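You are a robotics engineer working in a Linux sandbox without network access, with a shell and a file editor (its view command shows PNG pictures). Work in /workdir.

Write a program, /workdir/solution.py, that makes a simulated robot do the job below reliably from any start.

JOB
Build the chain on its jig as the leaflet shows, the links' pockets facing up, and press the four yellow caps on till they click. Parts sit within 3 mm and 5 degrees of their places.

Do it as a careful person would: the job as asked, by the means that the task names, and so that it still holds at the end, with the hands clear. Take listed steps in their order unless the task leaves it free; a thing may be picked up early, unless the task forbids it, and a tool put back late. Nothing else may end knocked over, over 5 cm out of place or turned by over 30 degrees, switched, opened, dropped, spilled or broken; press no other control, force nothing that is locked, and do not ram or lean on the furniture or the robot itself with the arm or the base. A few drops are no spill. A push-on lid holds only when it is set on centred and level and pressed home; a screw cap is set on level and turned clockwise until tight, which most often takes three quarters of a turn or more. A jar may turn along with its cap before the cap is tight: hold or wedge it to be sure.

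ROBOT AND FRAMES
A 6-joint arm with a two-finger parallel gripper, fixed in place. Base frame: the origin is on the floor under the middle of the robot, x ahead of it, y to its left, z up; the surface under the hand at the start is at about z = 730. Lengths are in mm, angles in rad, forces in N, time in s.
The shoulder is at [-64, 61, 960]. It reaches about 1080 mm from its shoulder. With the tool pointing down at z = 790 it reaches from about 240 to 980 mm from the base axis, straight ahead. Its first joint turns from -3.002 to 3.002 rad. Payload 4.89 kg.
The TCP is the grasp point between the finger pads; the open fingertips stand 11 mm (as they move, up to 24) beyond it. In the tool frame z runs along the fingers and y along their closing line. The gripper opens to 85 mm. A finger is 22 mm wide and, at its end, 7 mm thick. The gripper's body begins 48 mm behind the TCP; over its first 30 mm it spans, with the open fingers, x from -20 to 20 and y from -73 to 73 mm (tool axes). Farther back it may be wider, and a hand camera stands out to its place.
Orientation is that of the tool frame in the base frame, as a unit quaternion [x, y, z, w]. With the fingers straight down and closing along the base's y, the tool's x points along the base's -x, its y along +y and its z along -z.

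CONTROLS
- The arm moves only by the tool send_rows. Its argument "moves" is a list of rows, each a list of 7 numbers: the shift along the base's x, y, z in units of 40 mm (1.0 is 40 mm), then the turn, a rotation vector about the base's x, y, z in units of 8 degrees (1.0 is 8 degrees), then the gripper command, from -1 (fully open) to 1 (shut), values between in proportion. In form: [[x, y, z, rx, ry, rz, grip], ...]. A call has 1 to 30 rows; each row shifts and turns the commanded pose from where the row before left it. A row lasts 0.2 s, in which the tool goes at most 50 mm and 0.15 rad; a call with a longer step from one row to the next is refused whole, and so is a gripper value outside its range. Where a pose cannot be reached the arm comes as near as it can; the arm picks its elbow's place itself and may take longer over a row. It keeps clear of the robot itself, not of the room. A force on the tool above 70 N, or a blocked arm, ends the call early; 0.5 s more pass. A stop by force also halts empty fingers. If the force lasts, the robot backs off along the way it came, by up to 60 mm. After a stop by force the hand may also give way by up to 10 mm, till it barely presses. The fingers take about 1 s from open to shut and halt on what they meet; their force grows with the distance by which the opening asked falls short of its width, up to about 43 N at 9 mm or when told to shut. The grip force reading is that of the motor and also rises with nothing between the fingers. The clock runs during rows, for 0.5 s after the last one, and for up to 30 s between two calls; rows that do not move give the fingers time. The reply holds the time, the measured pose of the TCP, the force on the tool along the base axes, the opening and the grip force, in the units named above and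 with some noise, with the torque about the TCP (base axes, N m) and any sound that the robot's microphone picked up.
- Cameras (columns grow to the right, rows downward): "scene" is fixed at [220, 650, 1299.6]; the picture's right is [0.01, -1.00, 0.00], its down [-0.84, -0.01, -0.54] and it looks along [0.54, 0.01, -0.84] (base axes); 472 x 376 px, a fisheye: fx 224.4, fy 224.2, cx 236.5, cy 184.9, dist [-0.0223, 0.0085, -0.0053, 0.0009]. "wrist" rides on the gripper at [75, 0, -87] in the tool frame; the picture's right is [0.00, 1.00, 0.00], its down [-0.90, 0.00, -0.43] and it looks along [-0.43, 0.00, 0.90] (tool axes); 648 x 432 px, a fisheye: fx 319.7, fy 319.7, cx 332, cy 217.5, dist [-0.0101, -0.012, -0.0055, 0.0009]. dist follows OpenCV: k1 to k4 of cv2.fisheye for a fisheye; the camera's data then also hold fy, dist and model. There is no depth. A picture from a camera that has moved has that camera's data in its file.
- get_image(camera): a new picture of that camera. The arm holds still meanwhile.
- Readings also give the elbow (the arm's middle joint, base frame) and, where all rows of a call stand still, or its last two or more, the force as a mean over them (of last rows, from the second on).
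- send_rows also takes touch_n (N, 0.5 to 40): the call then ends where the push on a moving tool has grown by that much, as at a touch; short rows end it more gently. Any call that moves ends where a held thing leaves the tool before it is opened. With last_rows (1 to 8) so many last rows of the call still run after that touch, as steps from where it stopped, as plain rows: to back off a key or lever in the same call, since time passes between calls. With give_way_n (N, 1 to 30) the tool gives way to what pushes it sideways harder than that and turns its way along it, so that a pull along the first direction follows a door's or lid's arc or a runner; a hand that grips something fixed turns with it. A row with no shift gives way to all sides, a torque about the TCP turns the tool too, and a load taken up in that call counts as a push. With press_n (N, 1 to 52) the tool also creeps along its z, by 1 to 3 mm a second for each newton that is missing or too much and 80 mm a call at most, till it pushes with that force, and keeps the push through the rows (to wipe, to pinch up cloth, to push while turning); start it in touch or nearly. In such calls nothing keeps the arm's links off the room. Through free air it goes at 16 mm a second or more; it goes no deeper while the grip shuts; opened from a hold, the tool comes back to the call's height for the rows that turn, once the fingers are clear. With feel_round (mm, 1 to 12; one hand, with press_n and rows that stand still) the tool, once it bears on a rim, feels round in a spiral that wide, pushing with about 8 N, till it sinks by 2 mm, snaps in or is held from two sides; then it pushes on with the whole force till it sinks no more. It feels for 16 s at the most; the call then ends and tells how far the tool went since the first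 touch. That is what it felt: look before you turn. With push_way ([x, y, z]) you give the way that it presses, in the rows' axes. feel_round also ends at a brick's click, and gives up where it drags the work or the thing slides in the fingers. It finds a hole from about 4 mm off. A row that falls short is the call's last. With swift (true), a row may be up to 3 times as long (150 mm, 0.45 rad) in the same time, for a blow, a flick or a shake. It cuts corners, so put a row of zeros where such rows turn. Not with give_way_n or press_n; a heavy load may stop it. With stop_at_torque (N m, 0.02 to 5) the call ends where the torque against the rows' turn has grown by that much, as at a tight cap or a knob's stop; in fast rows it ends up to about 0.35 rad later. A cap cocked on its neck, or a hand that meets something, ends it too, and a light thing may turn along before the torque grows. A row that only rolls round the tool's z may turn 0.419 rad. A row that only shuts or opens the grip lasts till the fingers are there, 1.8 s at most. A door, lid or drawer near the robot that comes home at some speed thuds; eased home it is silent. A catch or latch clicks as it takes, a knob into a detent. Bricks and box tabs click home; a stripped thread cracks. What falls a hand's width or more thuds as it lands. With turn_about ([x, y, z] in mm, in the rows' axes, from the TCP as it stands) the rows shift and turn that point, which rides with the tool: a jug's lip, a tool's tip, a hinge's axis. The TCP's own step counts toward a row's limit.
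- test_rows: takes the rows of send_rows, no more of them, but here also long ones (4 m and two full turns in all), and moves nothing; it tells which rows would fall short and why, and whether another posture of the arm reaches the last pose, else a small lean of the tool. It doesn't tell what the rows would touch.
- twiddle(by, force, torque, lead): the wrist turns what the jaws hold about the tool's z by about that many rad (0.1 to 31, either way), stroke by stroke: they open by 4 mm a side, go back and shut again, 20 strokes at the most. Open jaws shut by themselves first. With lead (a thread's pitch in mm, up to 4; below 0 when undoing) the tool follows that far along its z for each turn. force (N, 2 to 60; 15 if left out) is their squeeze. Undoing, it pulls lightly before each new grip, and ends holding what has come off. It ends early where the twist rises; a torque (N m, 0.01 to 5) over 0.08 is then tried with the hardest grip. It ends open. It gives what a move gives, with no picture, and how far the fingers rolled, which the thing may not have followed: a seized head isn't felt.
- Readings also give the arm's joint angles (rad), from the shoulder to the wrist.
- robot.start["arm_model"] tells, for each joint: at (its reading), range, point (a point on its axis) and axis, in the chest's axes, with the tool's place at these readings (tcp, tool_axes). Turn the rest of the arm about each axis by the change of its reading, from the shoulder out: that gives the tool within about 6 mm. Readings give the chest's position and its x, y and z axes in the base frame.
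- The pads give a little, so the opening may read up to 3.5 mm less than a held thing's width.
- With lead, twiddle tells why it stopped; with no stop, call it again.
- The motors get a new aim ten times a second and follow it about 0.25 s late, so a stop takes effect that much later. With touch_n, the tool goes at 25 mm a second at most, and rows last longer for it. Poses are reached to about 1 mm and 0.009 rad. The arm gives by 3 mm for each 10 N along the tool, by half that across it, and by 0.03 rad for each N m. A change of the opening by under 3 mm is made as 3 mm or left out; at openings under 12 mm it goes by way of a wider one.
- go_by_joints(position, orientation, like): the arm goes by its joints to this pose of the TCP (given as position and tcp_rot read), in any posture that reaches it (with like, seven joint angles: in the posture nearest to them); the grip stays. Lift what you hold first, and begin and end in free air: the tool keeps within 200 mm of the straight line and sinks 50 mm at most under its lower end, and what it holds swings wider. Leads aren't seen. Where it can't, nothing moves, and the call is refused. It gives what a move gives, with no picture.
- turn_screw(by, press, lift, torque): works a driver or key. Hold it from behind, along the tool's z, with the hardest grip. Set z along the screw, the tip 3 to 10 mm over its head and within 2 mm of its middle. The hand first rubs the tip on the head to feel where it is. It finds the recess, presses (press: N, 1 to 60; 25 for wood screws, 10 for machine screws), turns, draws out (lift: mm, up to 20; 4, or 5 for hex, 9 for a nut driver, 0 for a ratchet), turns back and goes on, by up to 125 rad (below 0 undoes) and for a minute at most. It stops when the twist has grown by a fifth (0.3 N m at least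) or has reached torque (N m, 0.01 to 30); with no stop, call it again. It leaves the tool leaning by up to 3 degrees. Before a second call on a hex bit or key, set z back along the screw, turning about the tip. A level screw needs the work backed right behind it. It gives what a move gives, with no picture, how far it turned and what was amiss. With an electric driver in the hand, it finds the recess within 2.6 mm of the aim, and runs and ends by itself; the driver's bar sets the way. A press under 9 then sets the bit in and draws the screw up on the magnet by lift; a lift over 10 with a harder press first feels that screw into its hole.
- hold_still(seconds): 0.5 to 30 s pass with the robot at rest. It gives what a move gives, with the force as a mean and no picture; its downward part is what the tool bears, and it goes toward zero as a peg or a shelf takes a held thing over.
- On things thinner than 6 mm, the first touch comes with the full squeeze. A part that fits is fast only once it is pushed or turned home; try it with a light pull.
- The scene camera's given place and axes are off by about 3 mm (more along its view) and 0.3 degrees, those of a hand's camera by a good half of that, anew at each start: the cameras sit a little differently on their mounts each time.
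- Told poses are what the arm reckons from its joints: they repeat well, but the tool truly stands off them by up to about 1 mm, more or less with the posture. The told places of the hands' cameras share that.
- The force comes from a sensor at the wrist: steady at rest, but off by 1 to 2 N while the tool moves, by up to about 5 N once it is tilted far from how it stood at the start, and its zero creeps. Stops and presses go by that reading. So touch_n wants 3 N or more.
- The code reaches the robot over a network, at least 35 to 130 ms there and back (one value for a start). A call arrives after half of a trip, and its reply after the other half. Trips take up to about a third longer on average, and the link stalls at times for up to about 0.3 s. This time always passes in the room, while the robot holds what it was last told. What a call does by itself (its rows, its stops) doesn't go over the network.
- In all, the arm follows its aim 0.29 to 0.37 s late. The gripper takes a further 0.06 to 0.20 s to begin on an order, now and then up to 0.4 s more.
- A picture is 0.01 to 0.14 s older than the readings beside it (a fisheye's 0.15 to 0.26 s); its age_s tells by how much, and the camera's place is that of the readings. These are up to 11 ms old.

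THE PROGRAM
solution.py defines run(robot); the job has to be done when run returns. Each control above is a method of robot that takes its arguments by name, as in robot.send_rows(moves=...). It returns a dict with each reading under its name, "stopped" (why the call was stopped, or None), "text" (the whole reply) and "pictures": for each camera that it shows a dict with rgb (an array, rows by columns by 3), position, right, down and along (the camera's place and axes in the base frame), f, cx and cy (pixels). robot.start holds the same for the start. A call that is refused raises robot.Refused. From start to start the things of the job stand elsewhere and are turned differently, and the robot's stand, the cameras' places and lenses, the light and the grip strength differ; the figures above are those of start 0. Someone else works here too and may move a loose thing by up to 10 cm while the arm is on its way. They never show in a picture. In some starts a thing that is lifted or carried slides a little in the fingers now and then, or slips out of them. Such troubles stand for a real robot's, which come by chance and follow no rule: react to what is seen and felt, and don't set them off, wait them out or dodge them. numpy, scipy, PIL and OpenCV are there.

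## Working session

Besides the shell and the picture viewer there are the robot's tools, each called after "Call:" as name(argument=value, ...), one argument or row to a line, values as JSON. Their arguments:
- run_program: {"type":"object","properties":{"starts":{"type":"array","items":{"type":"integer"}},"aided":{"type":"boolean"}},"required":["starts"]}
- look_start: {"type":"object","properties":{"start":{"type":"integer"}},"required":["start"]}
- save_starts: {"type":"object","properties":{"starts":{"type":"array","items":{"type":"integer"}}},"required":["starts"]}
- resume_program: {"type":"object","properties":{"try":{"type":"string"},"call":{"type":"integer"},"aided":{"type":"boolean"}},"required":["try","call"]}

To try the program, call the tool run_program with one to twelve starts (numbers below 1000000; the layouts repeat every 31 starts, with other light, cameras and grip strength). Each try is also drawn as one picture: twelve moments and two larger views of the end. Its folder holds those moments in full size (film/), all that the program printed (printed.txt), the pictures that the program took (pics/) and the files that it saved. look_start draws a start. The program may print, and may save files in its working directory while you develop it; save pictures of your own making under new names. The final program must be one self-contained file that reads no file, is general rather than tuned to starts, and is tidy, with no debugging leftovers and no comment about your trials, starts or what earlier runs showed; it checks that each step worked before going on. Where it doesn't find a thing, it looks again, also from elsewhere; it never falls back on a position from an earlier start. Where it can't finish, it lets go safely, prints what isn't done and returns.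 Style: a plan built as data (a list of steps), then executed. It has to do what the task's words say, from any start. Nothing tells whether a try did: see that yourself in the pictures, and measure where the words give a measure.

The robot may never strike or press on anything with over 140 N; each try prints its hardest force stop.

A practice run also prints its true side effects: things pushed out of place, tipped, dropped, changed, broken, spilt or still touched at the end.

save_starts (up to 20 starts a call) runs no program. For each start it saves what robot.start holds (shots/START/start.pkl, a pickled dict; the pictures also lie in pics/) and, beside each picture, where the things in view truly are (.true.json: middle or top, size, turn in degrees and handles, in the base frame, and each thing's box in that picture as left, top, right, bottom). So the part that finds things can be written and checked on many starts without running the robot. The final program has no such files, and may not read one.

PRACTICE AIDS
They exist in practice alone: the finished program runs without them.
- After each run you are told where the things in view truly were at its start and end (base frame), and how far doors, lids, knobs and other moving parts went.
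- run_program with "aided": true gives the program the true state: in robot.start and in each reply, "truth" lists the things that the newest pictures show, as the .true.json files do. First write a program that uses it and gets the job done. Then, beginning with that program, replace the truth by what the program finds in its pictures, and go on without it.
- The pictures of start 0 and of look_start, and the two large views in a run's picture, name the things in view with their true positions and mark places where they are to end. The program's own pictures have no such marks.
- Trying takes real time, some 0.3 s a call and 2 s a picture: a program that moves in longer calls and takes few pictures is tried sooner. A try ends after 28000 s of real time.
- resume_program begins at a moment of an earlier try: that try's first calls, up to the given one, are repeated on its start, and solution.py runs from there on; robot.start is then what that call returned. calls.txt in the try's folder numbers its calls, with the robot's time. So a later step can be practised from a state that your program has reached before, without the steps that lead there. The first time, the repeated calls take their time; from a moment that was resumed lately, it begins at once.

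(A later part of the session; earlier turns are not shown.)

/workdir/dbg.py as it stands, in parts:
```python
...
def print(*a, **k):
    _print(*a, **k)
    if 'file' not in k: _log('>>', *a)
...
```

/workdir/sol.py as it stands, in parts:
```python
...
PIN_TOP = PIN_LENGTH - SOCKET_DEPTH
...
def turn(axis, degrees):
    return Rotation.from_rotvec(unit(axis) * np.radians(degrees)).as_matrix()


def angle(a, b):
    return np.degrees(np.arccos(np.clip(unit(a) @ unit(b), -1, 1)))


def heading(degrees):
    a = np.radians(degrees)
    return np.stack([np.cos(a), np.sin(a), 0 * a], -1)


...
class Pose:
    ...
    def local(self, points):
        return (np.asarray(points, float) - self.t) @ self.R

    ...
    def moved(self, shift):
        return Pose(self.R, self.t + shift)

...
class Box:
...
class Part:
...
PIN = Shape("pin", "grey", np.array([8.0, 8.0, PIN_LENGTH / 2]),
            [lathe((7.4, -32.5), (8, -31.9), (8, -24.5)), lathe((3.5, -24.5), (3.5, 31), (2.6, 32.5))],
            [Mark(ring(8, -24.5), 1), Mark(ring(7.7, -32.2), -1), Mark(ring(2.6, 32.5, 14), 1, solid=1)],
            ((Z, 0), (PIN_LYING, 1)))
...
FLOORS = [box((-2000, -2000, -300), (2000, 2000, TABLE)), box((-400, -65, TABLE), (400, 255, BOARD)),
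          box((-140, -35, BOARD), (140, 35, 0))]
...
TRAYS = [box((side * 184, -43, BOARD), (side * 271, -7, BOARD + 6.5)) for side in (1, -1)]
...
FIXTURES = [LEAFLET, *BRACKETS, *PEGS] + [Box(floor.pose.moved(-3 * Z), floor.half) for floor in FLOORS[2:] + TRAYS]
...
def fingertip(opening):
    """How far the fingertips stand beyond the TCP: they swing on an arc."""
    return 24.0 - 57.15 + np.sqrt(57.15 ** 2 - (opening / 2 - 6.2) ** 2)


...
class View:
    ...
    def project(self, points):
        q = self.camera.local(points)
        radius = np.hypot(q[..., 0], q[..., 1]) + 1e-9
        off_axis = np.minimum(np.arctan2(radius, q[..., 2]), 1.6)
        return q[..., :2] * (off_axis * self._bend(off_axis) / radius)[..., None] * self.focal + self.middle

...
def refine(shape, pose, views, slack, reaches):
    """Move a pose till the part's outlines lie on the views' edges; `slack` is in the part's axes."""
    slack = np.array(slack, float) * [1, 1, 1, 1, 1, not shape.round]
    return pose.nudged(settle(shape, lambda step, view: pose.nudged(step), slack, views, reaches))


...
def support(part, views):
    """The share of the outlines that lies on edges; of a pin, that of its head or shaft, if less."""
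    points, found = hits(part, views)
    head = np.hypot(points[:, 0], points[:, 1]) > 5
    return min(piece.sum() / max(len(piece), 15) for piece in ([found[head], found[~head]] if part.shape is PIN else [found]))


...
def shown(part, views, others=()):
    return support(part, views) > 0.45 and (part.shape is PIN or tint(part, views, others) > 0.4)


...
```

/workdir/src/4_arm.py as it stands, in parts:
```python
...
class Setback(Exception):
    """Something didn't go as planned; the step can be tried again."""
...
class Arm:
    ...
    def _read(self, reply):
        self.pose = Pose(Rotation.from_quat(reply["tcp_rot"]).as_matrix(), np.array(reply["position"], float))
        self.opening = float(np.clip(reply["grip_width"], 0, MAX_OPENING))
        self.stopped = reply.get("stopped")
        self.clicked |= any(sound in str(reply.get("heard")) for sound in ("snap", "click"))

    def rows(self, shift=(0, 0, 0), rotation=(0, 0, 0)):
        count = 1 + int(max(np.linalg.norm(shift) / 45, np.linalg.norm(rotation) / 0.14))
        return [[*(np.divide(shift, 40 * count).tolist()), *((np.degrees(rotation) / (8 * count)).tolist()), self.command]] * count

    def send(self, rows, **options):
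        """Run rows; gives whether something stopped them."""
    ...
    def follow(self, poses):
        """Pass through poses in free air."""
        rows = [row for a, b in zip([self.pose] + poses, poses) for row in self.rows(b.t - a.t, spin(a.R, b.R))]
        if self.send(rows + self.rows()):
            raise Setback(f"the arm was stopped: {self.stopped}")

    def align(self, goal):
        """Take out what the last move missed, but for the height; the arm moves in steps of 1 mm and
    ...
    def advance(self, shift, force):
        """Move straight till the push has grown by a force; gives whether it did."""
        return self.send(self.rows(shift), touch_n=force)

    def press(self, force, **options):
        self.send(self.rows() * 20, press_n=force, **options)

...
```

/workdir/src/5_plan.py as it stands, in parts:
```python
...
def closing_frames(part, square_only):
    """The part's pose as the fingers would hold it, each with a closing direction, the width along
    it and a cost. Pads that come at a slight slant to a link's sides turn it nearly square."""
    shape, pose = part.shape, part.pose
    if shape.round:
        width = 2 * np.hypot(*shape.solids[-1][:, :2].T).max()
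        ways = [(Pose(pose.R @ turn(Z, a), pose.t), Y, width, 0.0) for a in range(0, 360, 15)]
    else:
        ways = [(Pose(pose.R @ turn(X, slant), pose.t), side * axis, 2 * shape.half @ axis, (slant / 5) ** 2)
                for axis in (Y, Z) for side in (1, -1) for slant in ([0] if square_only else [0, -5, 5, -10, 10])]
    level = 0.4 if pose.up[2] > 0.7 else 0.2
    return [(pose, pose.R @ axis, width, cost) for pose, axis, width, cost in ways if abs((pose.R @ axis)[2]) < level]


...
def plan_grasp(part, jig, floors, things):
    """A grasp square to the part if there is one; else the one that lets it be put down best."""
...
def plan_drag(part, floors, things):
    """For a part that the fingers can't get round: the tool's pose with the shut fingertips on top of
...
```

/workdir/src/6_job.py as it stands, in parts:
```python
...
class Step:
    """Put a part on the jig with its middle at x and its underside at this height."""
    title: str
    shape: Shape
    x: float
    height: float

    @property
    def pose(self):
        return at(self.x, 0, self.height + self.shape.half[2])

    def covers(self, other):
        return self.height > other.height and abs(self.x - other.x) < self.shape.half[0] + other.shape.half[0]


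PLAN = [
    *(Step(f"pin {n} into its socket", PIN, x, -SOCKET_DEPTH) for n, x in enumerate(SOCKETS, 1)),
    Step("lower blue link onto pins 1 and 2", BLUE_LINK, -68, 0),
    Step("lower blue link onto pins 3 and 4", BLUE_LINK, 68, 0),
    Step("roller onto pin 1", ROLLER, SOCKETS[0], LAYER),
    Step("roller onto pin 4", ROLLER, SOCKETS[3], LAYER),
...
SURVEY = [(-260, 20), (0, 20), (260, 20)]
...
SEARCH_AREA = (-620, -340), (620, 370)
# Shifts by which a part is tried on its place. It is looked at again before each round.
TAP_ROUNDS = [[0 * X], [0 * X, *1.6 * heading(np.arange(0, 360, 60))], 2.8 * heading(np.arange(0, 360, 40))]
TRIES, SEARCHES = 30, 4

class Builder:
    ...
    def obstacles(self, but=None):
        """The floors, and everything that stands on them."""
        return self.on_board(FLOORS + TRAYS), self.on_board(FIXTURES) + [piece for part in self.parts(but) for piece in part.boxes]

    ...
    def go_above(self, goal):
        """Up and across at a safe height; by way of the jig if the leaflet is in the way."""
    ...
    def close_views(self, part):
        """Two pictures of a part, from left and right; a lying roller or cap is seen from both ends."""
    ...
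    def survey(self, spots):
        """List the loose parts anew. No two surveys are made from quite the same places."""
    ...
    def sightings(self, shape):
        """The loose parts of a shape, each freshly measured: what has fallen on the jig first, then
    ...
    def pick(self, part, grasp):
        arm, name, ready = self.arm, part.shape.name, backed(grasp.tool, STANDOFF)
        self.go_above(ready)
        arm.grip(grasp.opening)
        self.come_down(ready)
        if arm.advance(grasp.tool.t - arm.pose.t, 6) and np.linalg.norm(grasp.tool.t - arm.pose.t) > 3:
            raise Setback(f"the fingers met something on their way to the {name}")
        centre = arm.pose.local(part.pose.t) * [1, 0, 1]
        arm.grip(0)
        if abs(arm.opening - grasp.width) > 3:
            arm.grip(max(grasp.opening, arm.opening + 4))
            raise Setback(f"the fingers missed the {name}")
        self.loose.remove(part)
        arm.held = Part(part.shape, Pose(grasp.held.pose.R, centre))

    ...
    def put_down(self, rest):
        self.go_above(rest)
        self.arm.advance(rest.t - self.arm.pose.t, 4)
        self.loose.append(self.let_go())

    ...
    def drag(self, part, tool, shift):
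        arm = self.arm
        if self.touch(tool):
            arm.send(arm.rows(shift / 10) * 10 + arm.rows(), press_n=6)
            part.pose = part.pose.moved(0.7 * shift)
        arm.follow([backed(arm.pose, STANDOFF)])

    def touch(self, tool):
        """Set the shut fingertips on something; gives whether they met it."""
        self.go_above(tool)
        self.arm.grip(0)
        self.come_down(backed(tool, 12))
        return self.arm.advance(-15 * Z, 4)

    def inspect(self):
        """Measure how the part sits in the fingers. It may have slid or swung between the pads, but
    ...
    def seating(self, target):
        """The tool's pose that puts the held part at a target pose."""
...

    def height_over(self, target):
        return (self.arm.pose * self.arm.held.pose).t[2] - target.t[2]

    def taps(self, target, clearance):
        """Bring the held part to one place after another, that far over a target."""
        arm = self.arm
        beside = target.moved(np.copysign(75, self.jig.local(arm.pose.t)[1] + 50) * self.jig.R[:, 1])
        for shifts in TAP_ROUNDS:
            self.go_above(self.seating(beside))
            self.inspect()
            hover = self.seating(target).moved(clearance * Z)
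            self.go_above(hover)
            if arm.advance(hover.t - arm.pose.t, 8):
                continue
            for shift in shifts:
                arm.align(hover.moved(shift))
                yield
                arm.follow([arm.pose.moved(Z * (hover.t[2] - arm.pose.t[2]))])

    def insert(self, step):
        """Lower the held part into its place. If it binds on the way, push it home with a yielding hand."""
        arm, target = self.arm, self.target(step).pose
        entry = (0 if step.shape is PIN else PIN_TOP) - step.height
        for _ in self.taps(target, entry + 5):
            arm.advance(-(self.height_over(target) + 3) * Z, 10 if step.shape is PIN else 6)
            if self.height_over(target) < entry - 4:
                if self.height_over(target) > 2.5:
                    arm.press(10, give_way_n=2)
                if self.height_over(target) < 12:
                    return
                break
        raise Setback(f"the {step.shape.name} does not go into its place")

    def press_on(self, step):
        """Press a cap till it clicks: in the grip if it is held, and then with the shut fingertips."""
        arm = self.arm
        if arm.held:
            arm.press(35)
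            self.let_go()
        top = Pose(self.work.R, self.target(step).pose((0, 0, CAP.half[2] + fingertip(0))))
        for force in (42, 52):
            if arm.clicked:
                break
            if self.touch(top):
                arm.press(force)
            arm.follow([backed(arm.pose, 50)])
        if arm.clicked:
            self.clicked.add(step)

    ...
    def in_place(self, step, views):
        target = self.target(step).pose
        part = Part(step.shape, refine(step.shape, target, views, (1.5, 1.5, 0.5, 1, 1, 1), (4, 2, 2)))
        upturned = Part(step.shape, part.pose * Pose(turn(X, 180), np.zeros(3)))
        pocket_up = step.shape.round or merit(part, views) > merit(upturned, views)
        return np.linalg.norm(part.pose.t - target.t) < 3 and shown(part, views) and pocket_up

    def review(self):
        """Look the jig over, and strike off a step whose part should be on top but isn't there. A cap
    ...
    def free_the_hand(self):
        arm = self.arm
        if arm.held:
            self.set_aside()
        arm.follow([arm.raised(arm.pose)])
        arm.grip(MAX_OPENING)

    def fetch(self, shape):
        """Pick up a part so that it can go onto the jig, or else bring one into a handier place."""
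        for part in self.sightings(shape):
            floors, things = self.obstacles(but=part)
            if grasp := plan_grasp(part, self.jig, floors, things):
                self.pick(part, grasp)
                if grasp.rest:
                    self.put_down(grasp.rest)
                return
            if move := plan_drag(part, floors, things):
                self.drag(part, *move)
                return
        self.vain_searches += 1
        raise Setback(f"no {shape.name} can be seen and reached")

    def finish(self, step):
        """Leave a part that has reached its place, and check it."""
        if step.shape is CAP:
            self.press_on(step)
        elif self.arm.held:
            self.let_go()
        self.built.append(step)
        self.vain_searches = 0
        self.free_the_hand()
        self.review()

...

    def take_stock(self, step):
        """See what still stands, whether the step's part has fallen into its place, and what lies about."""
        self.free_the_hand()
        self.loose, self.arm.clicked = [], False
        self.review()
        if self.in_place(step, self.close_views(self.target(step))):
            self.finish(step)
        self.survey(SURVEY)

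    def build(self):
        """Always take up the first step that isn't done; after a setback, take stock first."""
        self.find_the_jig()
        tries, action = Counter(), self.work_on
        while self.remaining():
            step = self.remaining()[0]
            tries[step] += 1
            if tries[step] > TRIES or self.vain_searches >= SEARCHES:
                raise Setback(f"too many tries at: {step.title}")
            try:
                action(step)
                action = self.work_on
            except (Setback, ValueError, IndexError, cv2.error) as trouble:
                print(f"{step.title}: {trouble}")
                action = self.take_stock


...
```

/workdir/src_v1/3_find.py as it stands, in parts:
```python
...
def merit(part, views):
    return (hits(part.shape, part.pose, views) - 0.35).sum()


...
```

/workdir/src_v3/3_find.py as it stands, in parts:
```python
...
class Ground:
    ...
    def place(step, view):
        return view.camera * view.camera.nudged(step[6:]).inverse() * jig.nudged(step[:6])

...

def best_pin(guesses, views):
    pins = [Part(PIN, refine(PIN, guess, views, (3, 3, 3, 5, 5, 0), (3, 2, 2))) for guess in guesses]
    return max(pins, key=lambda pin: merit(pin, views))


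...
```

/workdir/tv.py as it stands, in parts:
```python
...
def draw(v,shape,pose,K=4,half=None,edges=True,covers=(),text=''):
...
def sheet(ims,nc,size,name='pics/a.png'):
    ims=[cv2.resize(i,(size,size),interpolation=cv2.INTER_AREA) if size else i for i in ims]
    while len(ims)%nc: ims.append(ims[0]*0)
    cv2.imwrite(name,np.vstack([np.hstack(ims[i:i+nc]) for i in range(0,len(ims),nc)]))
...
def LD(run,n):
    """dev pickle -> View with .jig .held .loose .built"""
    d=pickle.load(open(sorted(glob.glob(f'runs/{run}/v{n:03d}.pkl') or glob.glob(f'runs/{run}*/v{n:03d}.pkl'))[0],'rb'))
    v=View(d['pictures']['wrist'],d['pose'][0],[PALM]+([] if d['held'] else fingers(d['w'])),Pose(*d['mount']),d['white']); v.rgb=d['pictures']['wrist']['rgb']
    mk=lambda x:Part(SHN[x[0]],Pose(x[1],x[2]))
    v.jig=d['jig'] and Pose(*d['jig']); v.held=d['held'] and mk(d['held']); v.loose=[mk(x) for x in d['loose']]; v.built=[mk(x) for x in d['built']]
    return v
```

```bash
cd /workdir; cat > lg.sh <<'E'
#!/bin/bash
# lg.sh RUN 'pattern' before after [nth] : compact log excerpt
n=$(grep -n "$2" runs/$1/log.txt | sed -n "${5:-1}p" | cut -d: -f1)
sed -n "$((n-$3>0?n-$3:1)),$((n+$4))p" runs/$1/log.txt | sed 's/mean force.*\] *//; s/stopped in row [0-9]*: //; s/  */ /g; s/{.touch_n.: /t/; s/}//' | cut -c1-${W:-170}
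E
chmod +x lg.sh; ./lg.sh 016_start6 "blue link does not go" 62 2 | grep -v 'n2 d\[-\?[ 01]\.\? '; echo ......; ./lg.sh 016_start6 "red link is not in its place" 34 90 | grep -v ' n[0-9]* d.* -> .*w8[45]'
```

```text
 c214 pic v045
 = measure True pin[-254.9 -24.8 8.5]T0
 pick pitch 0 roll -3 open 21 tool [-254.9 -24.8 36.4] held [ 0. -0. 27.9] pitch -0.0 roll -0.0 rest None
 c215 t454 n4 d[ 43.9 -53.5 -32.1] -> [-255. -24.4 88.3] w84.7 F[0.2, -0.2, -0.1] 
 c217 t457 n1 d[ -0.1 -0.4 -16.7] t8 -> [-255. -24.6 72. ] w20.6 F[0.5, 0.2, 0.3] 
 c218 t460 n1 d[ -0.1 -0.2 -35.5] t6 -> [-254.8 -25.4 36.4] w20.6 F[0.2, 0.1, 0.4] 
 = pick [-0.7 -0. 27.9] pitch -0.0 roll -0.0
 c220 t468 n29 d[ 322.7 -181.1 100.9] -> [ 99.6 75.1 137.1] w6.6 F[0.0, 0.0, 0.0] 
 c221 pic v046
 = inspect sup 0.69 [-0.6 -0.1 27.9] pitch -0.2 roll 0.1 
 c222 t469 n3 d[-51.9 -54.3 0.4] -> [101.4 0.8 137.4] w6.6 F[0.4, -0.1, -0.5] 
 c223 t473 n2 d[ -0.6 -0.5 -72. ] t8 -> [101.2 -0.9 65.8] w6.6 F[0.1, -0.7, 0.1] 
 c227 t478 n1 d[ 0. 0. -16.1] t10 -> [101. -0.5 52.8] w6.6 F[0.3, 0.1, 0.9] TOUCH
 let_go pin[101.7 -0.4 24.9]T0
 c229 t480 n2 d[-0.2 -0. 35. ] -> [101. -1.4 87.9] w20.6 F[0.4, 0.4, 0.0] 
 c230 t482 n2 d[ 0. 0. 13.2] -> [101. -1.7 101. ] w20.6 F[0.4, -0.1, -0.4] 
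 c233 t488 n13 d[-63.1 79.7 14.1] -> [ -0.4 9.4 115.3] w85.0 F[0.6, -0.5, 0.0] 
 c234 pic v047
 = in_place True pin-102 n1 off [-0.9 0. 0.1] sup 0.70 tint 0.00
 = in_place True pin-34 n1 off [-0.1 0.4 0. ] sup 0.67 tint 0.00
 = in_place True pin34 n1 off [0.4 0.7 0.1] sup 0.69 tint 0.00
 = in_place True pin102 n1 off [ 0.4 -0.4 0. ] sup 0.68 tint 0.00
 work_on ===== lower blue link onto pins 1 and 2 real 645
 measure blue link[-169.6 124.6 -16. ]T0
 c235 t490 n6 d[ 24.2 173.6 -19.3] -> [-106. 149.3 95.8] w85.0 F[0.6, 0.1, 0.4] 
 c236 pic v048
 c237 t492 n5 d[-98.3 85.3 0.2] -> [-236.4 139.6 95.6] w85.0 F[0.2, 0.2, 0.0] 
 c238 pic v049
 = measure True blue link[-169.2 124. -16. ]T0
 pick pitch 0 roll -76 open 46 tool [-169.2 124. 1.2] held [ 0. -0. 17.2] pitch -0.0 roll 0.0 rest None
 c239 t496 n13 d[ 36.5 -58.6 -7.5] -> [-168.9 123.8 89.2] w85.0 F[0.1, -0.2, 0.0] 
 c241 t500 n2 d[ 0.1 0.3 -53. ] t8 -> [-169.1 123.8 35.9] w46.5 F[0.3, -0.1, 0.3] 
 c243 t504 n1 d[ -0.1 0. -34.4] t6 -> [-169.3 123.2 1.2] w46.5 F[0.1, -0.1, 0.4] 
 = pick [-0.1 -0. 17.2] pitch -0.0 roll 0.0
 c245 t512 n29 d[ 34.9 -105.5 100.7] -> [-69.4 75. 102. ] w31.5 F[0.2, -0.2, -1.3] 
 c246 pic v050
 = inspect sup 0.83 [-0.1 -0.3 18.4] pitch 0.7 roll -0.0 
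 c247 t514 n4 d[-54.2 -53.4 1.5] -> [-69.7 -1.3 103.9] w31.5 F[0.5, 0.2, -0.8] 
 c248 t516 n1 d[ 0. 0.3 -15.4] t8 -> [-70. -1.4 88.6] w31.5 F[0.2, -0.1, -0.7] 
 c249 t517 n2 d[ 0. 0. -65.1] t6 -> [-69.6 -1.1 82.4] w31.5 F[0.0, 0.0, -1.0] TOUCH
 c251 t520 n5 d[52.8 53. 14.7] -> [-70.1 73.9 102.9] w31.5 F[0.0, -0.4, -1.1] 
 c252 pic v051
 = inspect sup 0.80 [ 0.4 -0.3 18. ] pitch 7.5 roll -0.0 
 c253 t522 n5 d[-51. -55. 0.] -> [-67.7 -1.3 104.2] w31.5 F[0.2, -0.5, -1.4] 
 c254 t524 n1 d[ 0.5 -0.2 -16.4] t8 -> [-66.9 -1.1 87.5] w31.5 F[-0.1, -0.1, -0.6] 
 c255 t525 n2 d[ 0. 0. -64.7] t6 -> [-67. -0.8 80.9] w31.5 F[0.6, -0.2, -1.1] TOUCH
 c258 t529 n2 d[ 0. 0. -65.8] t6 -> [-65. -0.3 65.2] w31.5 F[1.9, -2.1, -2.1] TOUCH
 c259 t534 n20 d[0. 0. 0.] {'press_n': 10, 'give_way_n': 2 -> [-62.7 -0.2 55.9] w31.5 F[3.2, -3.3, 6.7] 
>> lower blue link onto pins 1 and 2: the blue link does not go into its place
 c260 t536 n9 d[-37.9 180.5 47. ] -> [-219.3 99.7 98.5] w31.5 F[0.2, -0.7, -0.8] 
 c261 t541 n3 d[ 2. -0.9 -96.7] t4 -> [-216.3 100.9 5.5] w31.5 F[-0.4, -0.2, -0.9] TOUCH
......
 = inspect sup 0.85 [-0.2 -0.2 17.9] pitch 0.4 roll -0.0 
 c567 t1163 n3 d[-52.1 -53. 0.3] -> [ -0.9 -1.7 102.7] w31.5 F[0.4, 0.0, -0.6] 
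 c568 t1165 n1 d[ -0.1 -0.5 -14.7] t8 -> [-0.8 -2.8 87.9] w31.5 F[0.3, -0.3, -0.4] 
 c569 t1166 n2 d[1. 0. 0.] -> [ 0.4 -1.7 88.2] w31.5 F[-0.1, -0.4, -0.9] 
 c570 t1167 n2 d[-1. 0. 0.] -> [-0.4 -2.3 88.1] w31.5 F[0.0, -0.7, -0.5] 
 c571 t1168 n2 d[ 0. 0. -49.1] t6 -> [-0. -2. 82.6] w31.5 F[-0.3, -0.2, 1.0] TOUCH
 c572 t1169 n2 d[0. 0. 5.4] -> [-0. -2.2 87.7] w31.5 F[0.2, -0.3, -1.2] 
 c573 t1171 n5 d[52.7 53.5 15.3] -> [ -1.1 72.6 102.7] w31.5 F[-0.1, -0.7, -0.7] 
 c574 pic v116
 = inspect sup 0.85 [-0.2 -0.3 18.1] pitch 0.7 roll -0.0 
 c575 t1173 n3 d[-52.4 -53.1 0.5] -> [ -0.6 -1.9 103.2] w31.5 F[0.2, -0.3, -0.9] 
 c576 t1174 n1 d[ -0.1 -0.1 -15.1] t8 -> [-0.5 -1.5 88.9] w31.5 F[0.7, -0.4, -0.1] 
 c577 t1176 n2 d[ 0. 0. -49.8] t6 -> [-0.3 -1. 81.7] w31.5 F[-0.1, -0.7, -1.6] TOUCH
 c578 t1177 n2 d[0. 0. 6.4] -> [-0.4 -1.6 88.2] w31.5 F[0.0, -0.1, -1.0] 
 c579 t1178 n2 d[1. 0. 0.] -> [-0.2 -0.5 88.8] w31.5 F[0.0, -0.4, -0.9] 
 c580 t1179 n2 d[ 0. -1. 0.] -> [ 0.5 -1.7 88.4] w31.5 F[0.0, 0.0, -0.7] 
 c581 t1181 n2 d[ 0. 0. -49.3] t6 -> [ 0.3 -1.6 69.1] w31.5 F[0.0, 0.3, -3.4] TOUCH
 c582 t1185 n20 d[0. 0. 0.] {'press_n': 10, 'give_way_n': 2 -> [-0.1 -1. 52.6] w31.5 F[0.1, 0.8, 4.4] 
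 let_go red link[-0.1 -1.2 34.5]T0
 c583 t1187 n2 d[0. 0. 0.] -> [-0.1 -1. 52.6] w45.1 F[-0.1, -0.3, 0.5] 
 c584 t1188 n2 d[ 0.2 -0.5 35. ] -> [ 0.9 -2.1 86.1] w45.1 F[-0.3, -0.3, 0.2] 
 c585 t1189 n2 d[ 0. 0. 12.9] -> [ 0.7 -2.4 98.1] w45.1 F[0.4, -0.1, 0.3] 
 c589 pic v117
 = in_place True roller-102 n1 off [-0.1 0.3 -0.1] sup 0.79 tint 0.68
 = in_place True roller102 n1 off [-0.2 0. -0.2] sup 0.76 tint 0.67
 = in_place False red link0 n1 off [-0.6 1.1 0.2] sup 0.25 tint 0.91
 c591 pic v118
 c593 pic v119
 = in_place False red link0 n2 off [0.9 2.1 0.3] sup 0.45 tint 0.94
>> red link onto pins 2 and 3: the red link is not in its place (red link onto pins 2 and 3)
 c598 pic v120
 = in_place True roller-102 n1 off [ 0. 0.5 -0.1] sup 0.75 tint 0.67
 = in_place True roller102 n1 off [-0.2 -0.2 -0.1] sup 0.77 tint 0.68
 c600 pic v121
 c602 pic v122
 = in_place False red link0 n2 off [1.4 2.1 0.5] sup 0.40 tint 0.95
 c604 pic v123
 c606 pic v124
 c608 pic v125
 = survey 7 blue link[385.1 82.4 -16. ]T0 blue link[-259.6 201.5 -16. ]T0 red link[-0.9 -0.8 35.2]T3 cap[312.1 160.2 -17. ]T0 cap[297.9 77.3 -17. ]T0 cap[ 93.6 67.1 -17. 
 work_on ===== red link onto pins 2 and 3 real 1663
 measure red link[-0.9 -0.8 35.2]T3
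 c610 pic v126
 c612 pic v127
 = measure True red link[-0.7 -0.5 35.3]T4
 pick pitch 4 roll 81 open 46 tool [-1.4 -1.6 52.4] held [ 0. 0. 17.2] pitch 0.0 roll -0.0 rest None
 c614 t1236 n2 d[0. 0. 0.] -> [-2.8 -4.2 91. ] w45.8 F[-0.4, -0.6, 0.4] 
 c615 t1237 n1 d[ 0.2 0.5 -3.6] t8 -> [-2.7 -4.4 87.8] w45.8 F[0.4, -0.1, 0.4] 
 c616 t1238 n2 d[0. 1. 0.] -> [-3.7 -3. 87.8] w45.8 F[0.2, -0.2, 0.5] 
 c617 t1239 n2 d[ 0. -1. 0.] -> [-2.7 -4.3 87.9] w45.8 F[0.1, -0.2, 0.2] 
 c618 t1241 n1 d[ 2.8 1. -35.4] t6 -> [-1.5 -1.2 52.2] w45.8 F[0.0, -0.7, 0.7] 
 c619 t1242 n2 d[0. 0. 0.] -> [-1.4 -1.3 52.2] w32.5 F[0.0, -0.7, 0.9] 
 = pick [-0. -0. 16.9] pitch 0.0 roll -0.0
 c620 t1244 n6 d[52.9 51.7 49.8] -> [ -0.8 72.7 102. ] w31.8 F[-0.1, -0.4, -0.8] 
 c621 pic v128
 = inspect sup 0.80 [-0.5 0.1 17.4] pitch 0.5 roll 0.1 
 c622 t1246 n3 d[-53.2 -53. 0.5] -> [ -1.1 -2.4 102.3] w31.8 F[0.0, -0.4, -1.0] 
 c623 t1248 n1 d[ 0.2 -0.1 -14.9] t8 -> [-0.4 -2.7 87.6] w31.8 F[0.0, -0.2, -0.8] 
 c624 t1249 n2 d[0. 1. 0.] -> [-1.6 -1.5 87.2] w31.8 F[0.1, -0.4, -0.4] 
 c625 t1250 n2 d[ 0. -1. 0.] -> [-0.6 -2.7 87.8] w31.8 F[0.0, -0.1, -0.8] 
 c626 t1251 n2 d[ 0. 0. -49.4] t6 -> [-0.6 -2. 81.6] w31.5 F[-0.3, -0.4, -0.8] TOUCH
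 c627 t1252 n2 d[0. 0. 5.8] -> [-0.4 -2.3 88. ] w31.5 F[-0.1, -0.9, -1.5] 
 c628 t1254 n5 d[52.6 53.3 14.5] -> [ -1.4 71.9 102.7] w31.5 F[0.0, -0.6, -0.8] 
 c629 pic v129
 = inspect sup 0.85 [-0.5 -0.2 17. ] pitch 0.9 roll 0.1 
 c630 t1256 n3 d[-52. -52.7 -0.6] -> [ -0.4 -1.7 101.7] w31.5 F[0.0, 0.3, -0.9] 
 c631 t1257 n1 d[ -0.7 0. -14.7] t8 -> [-1.3 -2.2 87.5] w31.5 F[-0.1, -0.2, -0.6] 
 c632 t1258 n2 d[0. 0. 0.] -> [-1.4 -2.3 87.2] w31.5 F[0.2, -0.1, -0.6] 
 c633 t1260 n2 d[ 0. 0. -49.2] t6 -> [-0.8 -1.7 80.5] w31.5 F[0.6, -0.5, -0.7] TOUCH
 c634 t1261 n2 d[0. 0. 6.5] -> [-1.1 -1.8 88.1] w31.5 F[0.0, -0.3, -1.8] 
 c635 t1262 n2 d[1. 0. 0.] -> [-1.1 -1.8 87.9] w31.5 F[-0.3, -0.4, -1.7] 
 c636 t1263 n2 d[1. 0. 0.] -> [-0. -0.8 87.6] w31.5 F[-0.1, -0.5, -1.2] 
 c637 t1265 n2 d[ 0. 0. -49.6] t6 -> [-0.2 -0.1 66.2] w31.5 F[-1.3, 0.9, -5.7] TOUCH
 c638 t1269 n20 d[0. 0. 0.] {'press_n': 10, 'give_way_n': 2 -> [-0.7 0.2 56.1] w31.5 F[-1.2, 0.0, 7.4] 
>> red link onto pins 2 and 3: the red link does not go into its place
 c639 t1272 n9 d[141.9 84.4 46. ] -> [ 39.6 159.1 97.2] w31.5 F[-0.2, -0.5, -1.2] 
 c640 t1277 n3 d[ 1. 0.7 -96.2] t4 -> [ 39.5 160.8 4. ] w31.5 F[0.2, -0.8, -1.1] TOUCH
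 let_go red link[ 39.7 160.4 -13. ]T1
 c641 t1278 n2 d[0. 0. 0.] -> [ 39.9 160.9 4. ] w45.1 F[0.0, -0.7, 0.0] 
 c642 t1280 n2 d[ 0.4 -0.2 35. ] -> [ 40.6 160.9 39.1] w45.1 F[-0.1, -0.4, 0.2] 
 c643 t1281 n3 d[ 0. 0. 59.9] -> [ 40.7 160.7 99.1] w45.1 F[-0.1, -0.8, -0.4] 
 c647 pic v130
 = in_place True roller-102 n1 off [-0.1 0.6 -0.1] sup 0.79 tint 0.69
 = in_place True roller102 n1 off [-0.1 0.1 -0.1] sup 0.77 tint 0.76
 c649 pic v131
 c651 pic v132
 = in_place False red link0 n2 off [-0.2 -0.6 -0. ] sup 0.13 tint 0.00
 c653 pic v133
 c655 pic v134
 c657 pic v135
 = survey 7 blue link[386.2 82.4 -18.3]T2 blue link[-259.7 201.3 -16. ]T0 red link[ 39.6 160.2 -16. ]T0 cap[312.6 160.5 -19.5]T0 cap[-110.6 57.8 -17. ]T0 cap[298.3 77.1 -
 work_on ===== red link onto pins 2 and 3 real 1793
 measure red link[ 39.6 160.2 -16. ]T0
 c659 pic v136
 c661 pic v137
 = measure True red link[ 40.1 160.4 -18. ]T1
 pick pitch 1 roll -86 open 46 tool [ 40.4 160.3 0.6] held [-0. 0. 18.7] pitch 0.0 roll -0.0 rest None
```

```bash
cd /workdir && grep -h -B1 "slipped out" runs/01[0-9]_*/log.txt | grep -v '^--\|>>' | cut -c1-210; ./lg.sh 016_start22 "the pin is not in its place" 30 24 | grep -v ' n[0-9]* d.* -> .*w8[45]'
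```

```text
      c61 t131 n6 d[ -0.1  -0.5 100.5]  -> [158.7 181.6 102.9] w0.0 F[0.1, 0.7, -0.1] 
      c98 t173 n27 d[ 323.4 -180.9  100.4]  -> [-224.2  -17.8  137.6] w0.0 F[-0.7, 0.2, 0.1] stopped in row 7: the held thing left the tool; the commanded pose is now the measured one
      c217 t435 n19 d[-143.1  170.4  113. ]  -> [ 86.2 -90.9 102.8] w0.0 F[0.1, -0.5, 0.5] heard: thud stopped in row 7: the held thing left the tool; the commanded pose is now the measured one
      c191 t431 n18 d[ -58.7 -119.3   99.4]  -> [ 62.4 190.1 137.4] w0.0 F[0.6, 0.0, 0.2] stopped in row 6: the held thing left the tool; the commanded pose is now the measured one
      c252 t584 n18 d[-232.7   85.2  101.1]  -> [-67.9  75.4 102.5] w0.0 F[0.9, 0.5, -0.2] heard: thud stopped in row 18: the held thing left the tool; the commanded pose is now the measured one
      c277 t636 n3 d[-53.4 -52.9   0.4]  -> [-68.   -0.7 102.5] w0.0 F[0.3, 1.1, 0.0] heard: thud stopped in row 3: the held thing left the tool; the commanded pose is now the measured one
      c154 t344 n28 d[ 44.6 309.5 113.2]  -> [ 67.6  -6.2 111.3] w0.0 F[-2.5, 0.2, -1.1] stopped in row 7: the held thing left the tool; the commanded pose is now the measured one
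      c116 t181 n29 d[ 275.1 -133.1   99.9]  -> [-198.6   -5.7  136.9] w0.0 F[-0.1, 0.2, -0.1] stopped in row 9: the held thing left the tool; the commanded pose is now the measured one
 c156 t279 n2 d[ 2. -1. 0.] -> [99.1 -2.8 64.6] w7.2 F[0.1, -0.1, -0.6] 
 c157 t280 n2 d[ 0. -1. 0.] -> [100.3 -3.6 64.5] w7.2 F[0.1, 0.0, -0.5] 
 c158 t281 n2 d[-1. 0. 0.] -> [99.7 -4.9 64.3] w7.2 F[-0.2, 0.3, -0.8] 
 c159 t283 n1 d[ 0. 0. -15.6] t10 -> [99.9 -4.4 56.6] w7.2 F[0.5, 0.1, 0.9] TOUCH
 c160 t284 n2 d[0. 0. 8.1] -> [99.9 -4.9 64.4] w7.2 F[-0.1, 0.0, -0.6] 
 c161 t285 n2 d[2. 1. 0.] -> [99.9 -2.3 64.3] w7.2 F[-0.1, -0.2, -0.4] 
 c162 t286 n2 d[ 1. -1. 0.] -> [102.2 -2.7 64.5] w7.2 F[-0.4, 0.0, -0.4] 
 c163 t288 n2 d[-1. 1. 0.] -> [100.7 -2.2 64.4] w7.2 F[0.2, -0.4, -0.4] 
 c164 t289 n1 d[ 0. 0. -15.7] t10 -> [100. -2.3 56.3] w7.2 F[-0.2, 0.0, 0.8] TOUCH
 c165 t290 n2 d[0. 0. 8.4] -> [100.2 -2.5 64.7] w7.2 F[0.1, -0.1, -0.7] 
 c166 t291 n2 d[2. 0. 0.] -> [101.6 -1. 64.4] w7.2 F[0.0, -0.2, -0.4] 
 c167 t293 n1 d[ 0. 0. -15.7] t10 -> [101.8 -0.5 55.7] w7.2 F[0.2, -0.1, 0.4] TOUCH
 c168 t298 n20 d[0. 0. 0.] {'press_n': 10, 'give_way_n': 2 -> [102.1 -0.8 55.5] w7.2 F[1.5, -0.1, 8.4] 
 let_go pin[103.2 -0.7 28.3]T0
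 c169 t300 n2 d[0. 0. 0.] -> [102.1 -1. 55.6] w20.8 F[0.1, 0.0, -0.2] 
 c170 t301 n2 d[-0.3 0.4 35. ] -> [101.4 -1. 85.7] w20.8 F[0.1, 0.0, -0.7] 
 c171 t302 n2 d[ 0. 0. 15.4] -> [101.4 -1.2 101.4] w20.8 F[-0.1, -0.2, -0.7] 
 c175 pic v027
 = in_place True pin-102 n1 off [-0.2 -0.3 0. ] sup 0.65 tint 0.00
 = in_place True pin-34 n1 off [0.2 0.5 0. ] sup 0.54 tint 0.00
 = in_place True pin34 n1 off [0.4 0.4 0. ] sup 0.73 tint 0.00
 = in_place False pin102 n1 off [-0.1 -1. -0. ] sup 0.19 tint 0.00
 c177 pic v028
 c179 pic v029
 = in_place False pin102 n2 off [-0.8 0.1 0.2] sup 0.09 tint 0.00
>> pin 4 into its socket: the pin is not in its place (pin 4 into its socket)
 c184 pic v030
 = in_place True pin-102 n1 off [-0.3 -0.2 0. ] sup 0.66 tint 0.00
 = in_place True pin-34 n1 off [0.2 0.4 0. ] sup 0.67 tint 0.00
 = in_place True pin34 n1 off [0.4 0.5 0. ] sup 0.72 tint 0.00
 c186 pic v031
 c188 pic v032
 = in_place False pin102 n2 off [-0.4 -0.4 0.1] sup 0.10 tint 0.00
 c190 pic v033
 c192 pic v034
 c194 pic v035
 = survey 12 blue link[416.4 145.4 -21.3]T16 blue link[-270.3 90.3 -16. ]T0 blue link[ 49.9 93.4 -16. ]T0 blue link[180. 87.5 -16. ]T0 red link[-322.6 141.4 -16. ]T0 roll
 work_on ===== pin 4 into its socket real 490
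 measure pin[131.2 1. 2.6]T89
 c196 pic v036
```

```bash
cd /workdir && for r in "016_start24 DROP.roller" "016_start5 DROP.blue"; do set -- $r; n=$(grep -n "$2" runs/$1/log.txt | tail -1 | cut -d: -f1); tail -n +$n runs/$1/log.txt | grep 'pic v\|in_place\|survey\|DROP' | head -12 | cut -c1-150; done; grep -A14 'DROP red' runs/016_start22/log.txt | grep 'pic v\|in_place\|DROP'
```

```text
  DROP roller[102.    2.9  85.2]T0
      c274 pic v059
  = in_place True blue link68 n1 off [ 0.2  0.2 -0.5] sup 0.74 tint 0.95
  = in_place True roller-102 n1 off [ 0.2 -0.2 -0.1] sup 0.81 tint 0.71
      c276 pic v060
      c278 pic v061
  = in_place False roller102 n2 off [-0.2 -0.2 -0.1] sup 0.12 tint 0.22
      c280 pic v062
      c282 pic v063
      c284 pic v064
  = survey 7 blue link[371.  195.2 -16.1]T2 blue link[68.3 50.6 -8.4]T85 red link[-326.8  156.1  -16. ]T0 cap[-32.  211.3 -17. ]T0 cap[ 14.  138.9 -17
      c286 pic v065
  DROP blue link[69.2  1.9 85.6]T0
      c244 pic v051
  = in_place False pin34 n1 off [-0.2  0.6  0. ] sup 0.16 tint 0.00
      c246 pic v052
      c248 pic v053
  = in_place False pin34 n2 off [0.1 0.1 0.1] sup 0.17 tint 0.00
      c253 pic v054
  = in_place False pin102 n1 off [0.3 0.8 0. ] sup 0.10 tint 0.00
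      c255 pic v055
      c257 pic v056
  = in_place False pin102 n2 off [0.1 0.6 0.2] sup 0.26 tint 0.00
      c262 pic v057
  DROP red link[-0.  -0.5 85. ]T0
      c368 pic v064
  = in_place True roller-102 n1 off [-1.   0.6 -0. ] sup 0.73 tint 0.70
  = in_place True roller102 n1 off [-0.9 -0.1 -0.2] sup 0.75 tint 0.69
      c370 pic v065
      c372 pic v066
```

```bash
cd /workdir && cat > t_crop.py <<'E'
from tv import *
import sys
# t_crop.py ncol half K  run:n:x:y:z ...   crop round a jig-frame point
nc,h,K=int(sys.argv[1]),int(sys.argv[2]),float(sys.argv[3]); ims=[]
for a in sys.argv[4:]:
    run,n,x,y,z=a.split(':'); v=LD(run,int(n)); o=v.project(v.jig((float(x),float(y),float(z))))
    im=cv2.getRectSubPix(np.ascontiguousarray(v.rgb[:,:,::-1]),(2*h+1,2*h+1),(float(o[0]),float(o[1])))
    im=cv2.resize((255*(im/255.)**.7).astype(np.uint8),None,fx=K,fy=K,interpolation=cv2.INTER_CUBIC); cv2.putText(im,f"{run[4:]} {n}",(2,12),0,0.45,(255,255,255),1); ims.append(im)
sheet(ims,nc,None)
E
python3 t_crop.py 3 130 1.6 016_start24:59:102:0:45 016_start24:60:102:0:45 016_start24:61:102:0:45 016_start5:51:68:0:50 016_start5:52:68:0:50 016_start5:53:68:0:50 016_start6:117:0:0:35 016_start6:118:0:0:35 016_start6:119:0:0:35
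```

```text
(no output)
```

View /workdir/pics/a.png

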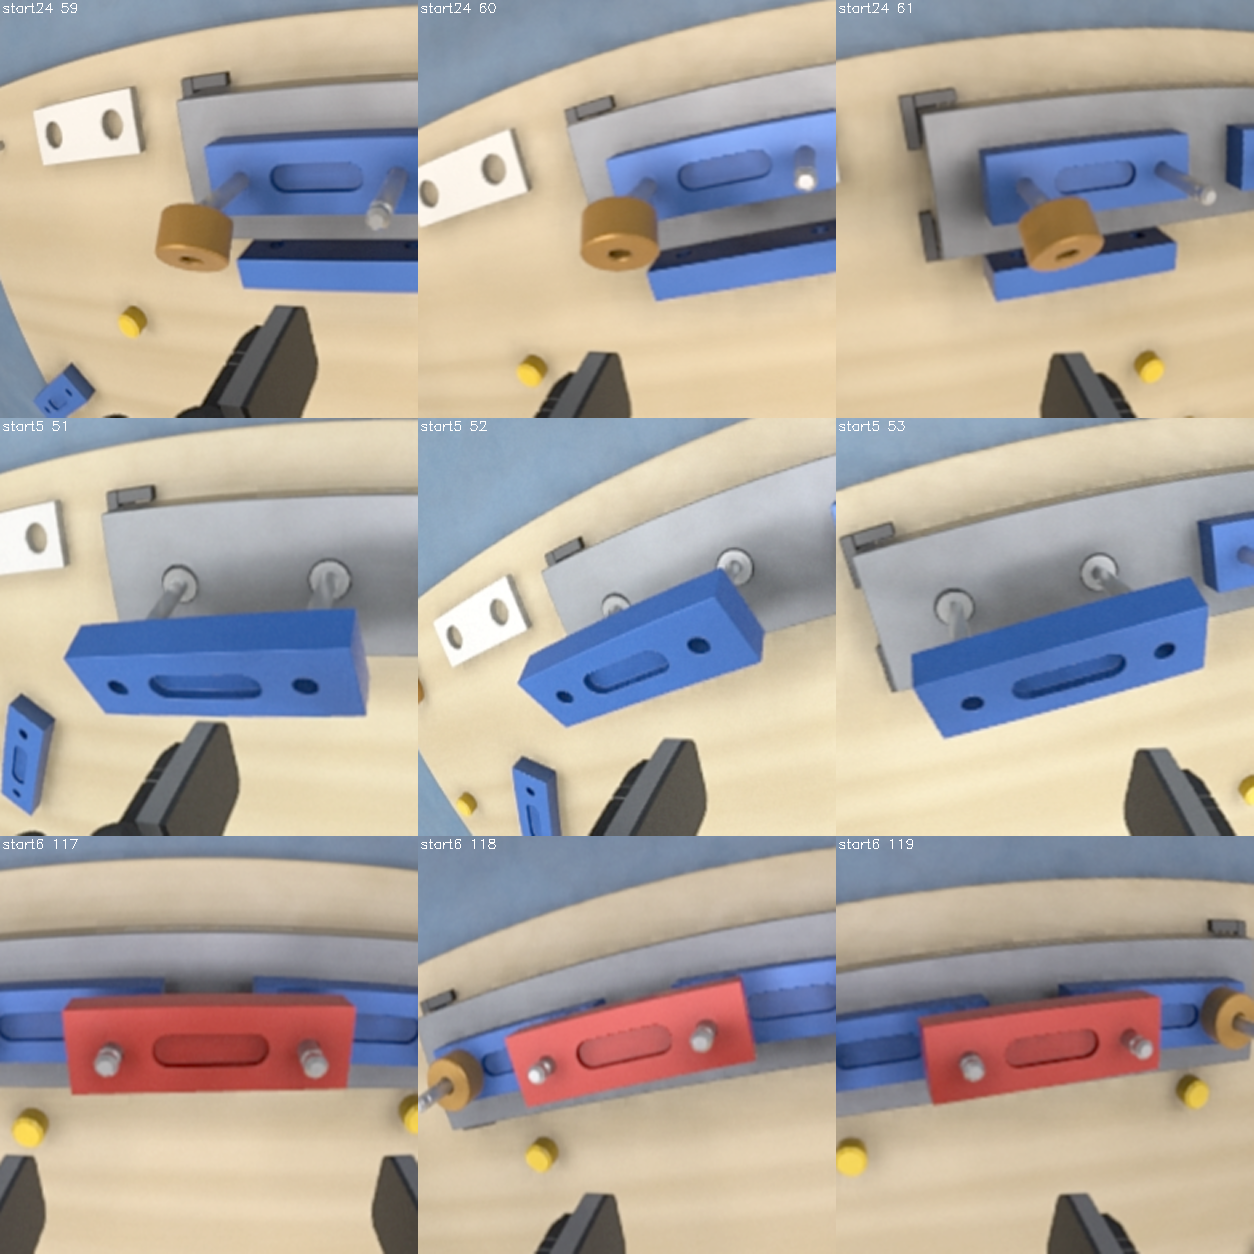

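```bash
cd /workdir && python3 - <<'E'
def rep(a,b):
    global s
    assert s.count(a)==1,(s.count(a),a); s=s.replace(a,b)
def between(a,b,new):
    global s
    i=s.index(a); j=s.index(b,i); s=s[:i]+new+s[j:]
p='src/3_find.py'; s=open(p).read()
rep('''def best_pin(guesses, views):''','''def find_hanging(shape, place, height, views):
    """A part that has caught on the pins, up to a height over its place, or None."""
    level = [place.moved(lift * Z) for lift in np.arange(8, height + 8, 10)]
    tilted = [place * Pose(turn(heading(way), tilt), height * Z) for way, tilt in product(range(0, 360, 45), (15, 30))]
    fits = [Part(shape, refine(shape, pose, views, (5, 5, 5, 10, 10, 10), (12, 8, 5, 3, 2))) for pose in level + tilted]
    fits = [part for part in fits if part.pose.t[2] > place.t[2] + 1.5 and shown(part, views)]
    return max(fits, key=lambda part: merit(part, views), default=None)


def best_pin(guesses, views):''')
open(p,'w').write(s)

p='src/4_arm.py'; s=open(p).read()
rep('''        self.stopped = reply.get("stopped")
''','''        self.push, self.stopped = reply["contact_force"][2], reply.get("stopped")
''')
rep('''    def press(self, force, **options):''','''    def tap(self, depth):
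        """Go down slowly; gives whether the way was free."""
        before, count = self.push, int(depth / 1.4)
        return not self.send(self.rows(-depth / count * Z) * count, touch_n=8) and self.push < before + 3.5

    def press(self, force, **options):''')
open(p,'w').write(s)

p='src/5_plan.py'; s=open(p).read()
rep("[0, -5, 5, -10, 10])","[0, -5, 5, -10, 10, -20, 20])")
rep("Pads that come at a slight slant to a link's sides turn it nearly square.","Pads that come at a slant to a link's sides hold it well enough to move it.")
open(p,'w').write(s)

p='src/6_job.py'; s=open(p).read()
rep('''    def covers(self, other):''','''    @property
    def entry(self):
        """How far over its place the part meets its socket or pins."""
        return (0 if self.shape is PIN else PIN_TOP) - self.height

    def covers(self, other):''')
between("# Shifts by which a part is tried","TRIES, SEARCHES",'''# Shifts at which a part feels for its place, round by round.
TAP_ROUNDS = [[], 1.6 * heading(np.arange(0, 360, 60)), [*1.6 * heading(np.arange(30, 360, 60)), *3 * heading(np.arange(0, 360, 36))]]
HOVER = 5.0
''')
rep("        if abs(arm.opening - grasp.width) > 3:","        if not -3 < arm.opening - grasp.width < 4.5:")
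between("    def height_over(self, target):","    def press_on(self, step):",'''    def height_over(self, target):
        return (self.arm.pose * self.arm.held.pose).t[2] - target.t[2]

    def enters(self, hover, stay):
        """Whether the held part, lowered from a pose, goes in freely. If so, it may stay there."""
        arm = self.arm
        arm.align(hover)
        free = arm.tap(arm.pose.t[2] - hover.t[2] + 2 * HOVER)
        if not (free and stay):
            arm.follow([arm.pose.moved(Z * (hover.t[2] - arm.pose.t[2]))])
        return free

    def insert(self, step):
        """Lower the held part into its place. If it stands on a rim, look at it again, feel all round
        and aim amid the spots that are free. If it binds further down, push with a yielding hand."""
        arm, target = self.arm, self.target(step).pose
        beside = target.moved(np.copysign(75, self.jig.local(arm.pose.t)[1] + 50) * self.jig.R[:, 1])
        for shifts in TAP_ROUNDS:
            self.go_above(self.seating(beside))
            self.inspect()
            hover = self.seating(target).moved((step.entry + HOVER) * Z)
            self.go_above(hover)
            if arm.advance(hover.t - arm.pose.t, 6):
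                continue
            free = [shift for shift in shifts if self.enters(hover.moved(shift), stay=False)]
            if self.enters(hover.moved(np.mean(free or [0 * X], 0)), stay=True):
                arm.advance(-(self.height_over(target) + 3) * Z, 6)
                if self.height_over(target) > 2.5:
                    arm.press(12, give_way_n=2)
                return
        raise Setback(f"the {step.shape.name} does not go into its place")

''')
between("    def fetch(self, shape):","    def finish(self, step):",'''    def take(self, part):
        """Pick up a part so that it can go onto the jig, or else bring it into a handier place. Gives
        whether there was a way to."""
        floors, things = self.obstacles(but=part)
        if grasp := plan_grasp(part, self.jig, floors, things):
            self.pick(part, grasp)
            if grasp.rest:
                self.put_down(grasp.rest)
        elif move := plan_drag(part, floors, things):
            self.drag(part, *move)
        return bool(grasp or move)

    def fetch(self, shape):
        if not any(self.take(part) for part in self.sightings(shape)):
            self.vain_searches += 1
            raise Setback(f"no {shape.name} can be seen and reached")

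    def unhook(self, part):
        """A link that is stuck well down its pins is pushed on; anything else is lifted off them."""
        top = part.pose((0, 0, part.shape.half[2]))
        if not part.shape.round and angle(part.pose.up, Z) < 10 and self.jig.local(top)[2] < PIN_TOP + 6:
            if self.touch(Pose(self.work.R, top + fingertip(0) * Z)):
                self.arm.press(25)
        else:
            self.loose.append(part)
            self.take(part)
        raise Setback(f"the {part.shape.name} was caught on the pins")

''')
between("    def take_stock(self, step):","    def build(self):",'''    def take_stock(self, step):
        """See whether the step's part has landed on its pins, what still stands and what lies about."""
        self.free_the_hand()
        self.arm.clicked = False
        target = self.target(step)
        views = self.close_views(target)
        if self.in_place(step, views):
            self.finish(step)
        elif step.shape is not PIN and (part := find_hanging(step.shape, target.pose, step.entry, views)):
            self.unhook(part)
        else:
            self.review()
        self.survey(SURVEY)

''')
open(p,'w').write(s)
E
./build.sh dbg.py; cat > t_hang.py <<'E'
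from tv import *
import re,time
ims=[]
cases=[('016_start24',60,7),('016_start5',52,5),('016_start6',118,8),('016_start6',121,8)]
for run in sorted(glob.glob('runs/016_*')):
    run=run[5:]; L=open(f'runs/{run}/log.txt').read().split('\n'); title=None
    for i,l in enumerate(L):
        if 'work_on' in l: title=l.split('===== ')[1].split(' real')[0]
        if l.startswith('  = in_place') and ' n2 ' in l and 'pin' not in l.split()[3]:
            n=int(L[i-3].split('v')[-1]); name=' '.join(l.split()[3:]).split(' n2')[0]
            k=[j for j,s in enumerate(PLAN) if s.title==title and f"{s.shape.name}{s.x:.0f}"==name]
            if k and (run,n,k[0]) not in cases: cases.append((run,n,k[0]))
for run,n,k in cases:
    vs=[LD(run,n),LD(run,n+1)]; st=PLAN[k]; t0=time.time()
    p=find_hanging(st.shape,vs[0].jig*st.pose,st.entry,vs)
    print(run,n,st.title,p and (vs[0].jig.local(p.pose.t).round(1),round(angle(p.pose.up,Z)),round(support(p,vs),2)),round(time.time()-t0,1))
    if p:
        if len(ims)<8: ims+=[draw(v,st.shape,p.pose,K=2,half=100,edges=False) for v in vs]
        things=[Box(vs[0].jig*b.pose,b.half) for b in FIXTURES]+[b for q in vs[0].built+vs[0].loose for b in q.boxes]
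        g=plan_grasp(p,vs[0].jig,[Box(vs[0].jig*b.pose,b.half) for b in FLOORS+TRAYS],things)
        print('    grasp',g and (vs[0].jig.local(g.tool.t).round(1),(vs[0].jig.R.T@g.tool.up).round(2),g.rest is not None))
sheet(ims,4,None)
E
python3 t_hang.py
```

```text
016_start24 60 roller onto pin 4 (array([101.2,   5. ,  60.1]), 43, np.float64(0.82)) 0.6
    grasp (array([100.3,  16.9,  72.8]), array([ 0.05, -0.68, -0.73]), False)
016_start5 52 lower blue link onto pins 3 and 4 None 0.9
016_start6 118 red link onto pins 2 and 3 (array([-0.7, -0.8, 35. ]), 4, np.float64(0.73)) 0.8
    grasp (array([31.2, -1.7, 57.8]), array([-0.  ,  0.04, -1.  ]), True)
016_start6 121 red link onto pins 2 and 3 (array([-0.8, -0.7, 35.5]), 3, np.float64(0.73)) 0.8
    grasp (array([-1.6, -1.2, 52.6]), array([ 0.05,  0.03, -1.  ]), False)
016_start15 74 red link onto pins 2 and 3 None 0.9
016_start15 95 cap onto pin 1 (array([-1.026e+02,  1.000e-01,  5.690e+01]), 1, np.float64(0.93)) 0.4
    grasp (array([-102.7,   -0.4,   75.8]), array([ 0.01,  0.03, -1.  ]), False)
016_start15 113 cap onto pin 4 None 0.3
016_start20 77 roller onto pin 1 None 0.5
016_start20 92 roller onto pin 1 None 0.5
016_start20 107 roller onto pin 1 None 0.5
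016_start22 65 red link onto pins 2 and 3 None 0.8
016_start22 93 roller onto pin 1 None 0.5
016_start22 108 roller onto pin 1 None 0.5
016_start22 123 roller onto pin 1 None 0.5
016_start24 43 lower blue link onto pins 3 and 4 None 0.8
016_start24 75 roller onto pin 4 (array([101.3,   5.2,  59.7]), 43, np.float64(0.83)) 0.6
    grasp (array([100.4,  17.1,  72.5]), array([ 0.05, -0.68, -0.73]), False)
016_start24 90 roller onto pin 4 (array([101.5,   5.3,  59.4]), 43, np.float64(0.84)) 0.5
    grasp (array([100.6,  17.2,  72.2]), array([ 0.05, -0.68, -0.73]), False)
016_start24 105 roller onto pin 4 (array([101.5,   5.2,  59.8]), 43, np.float64(0.82)) 0.5
    grasp (array([100.6,  17.2,  72.4]), array([ 0.05, -0.69, -0.73]), False)
016_start5 35 lower blue link onto pins 1 and 2 None 0.8
016_start6 92 roller onto pin 1 None 0.5
016_start6 102 roller onto pin 4 None 0.5
016_start6 131 red link onto pins 2 and 3 None 0.8
016_start6 165 roller onto pin 1 None 0.5
016_start6 180 roller onto pin 1 None 0.5
016_start6 195 roller onto pin 1 None 0.6
```

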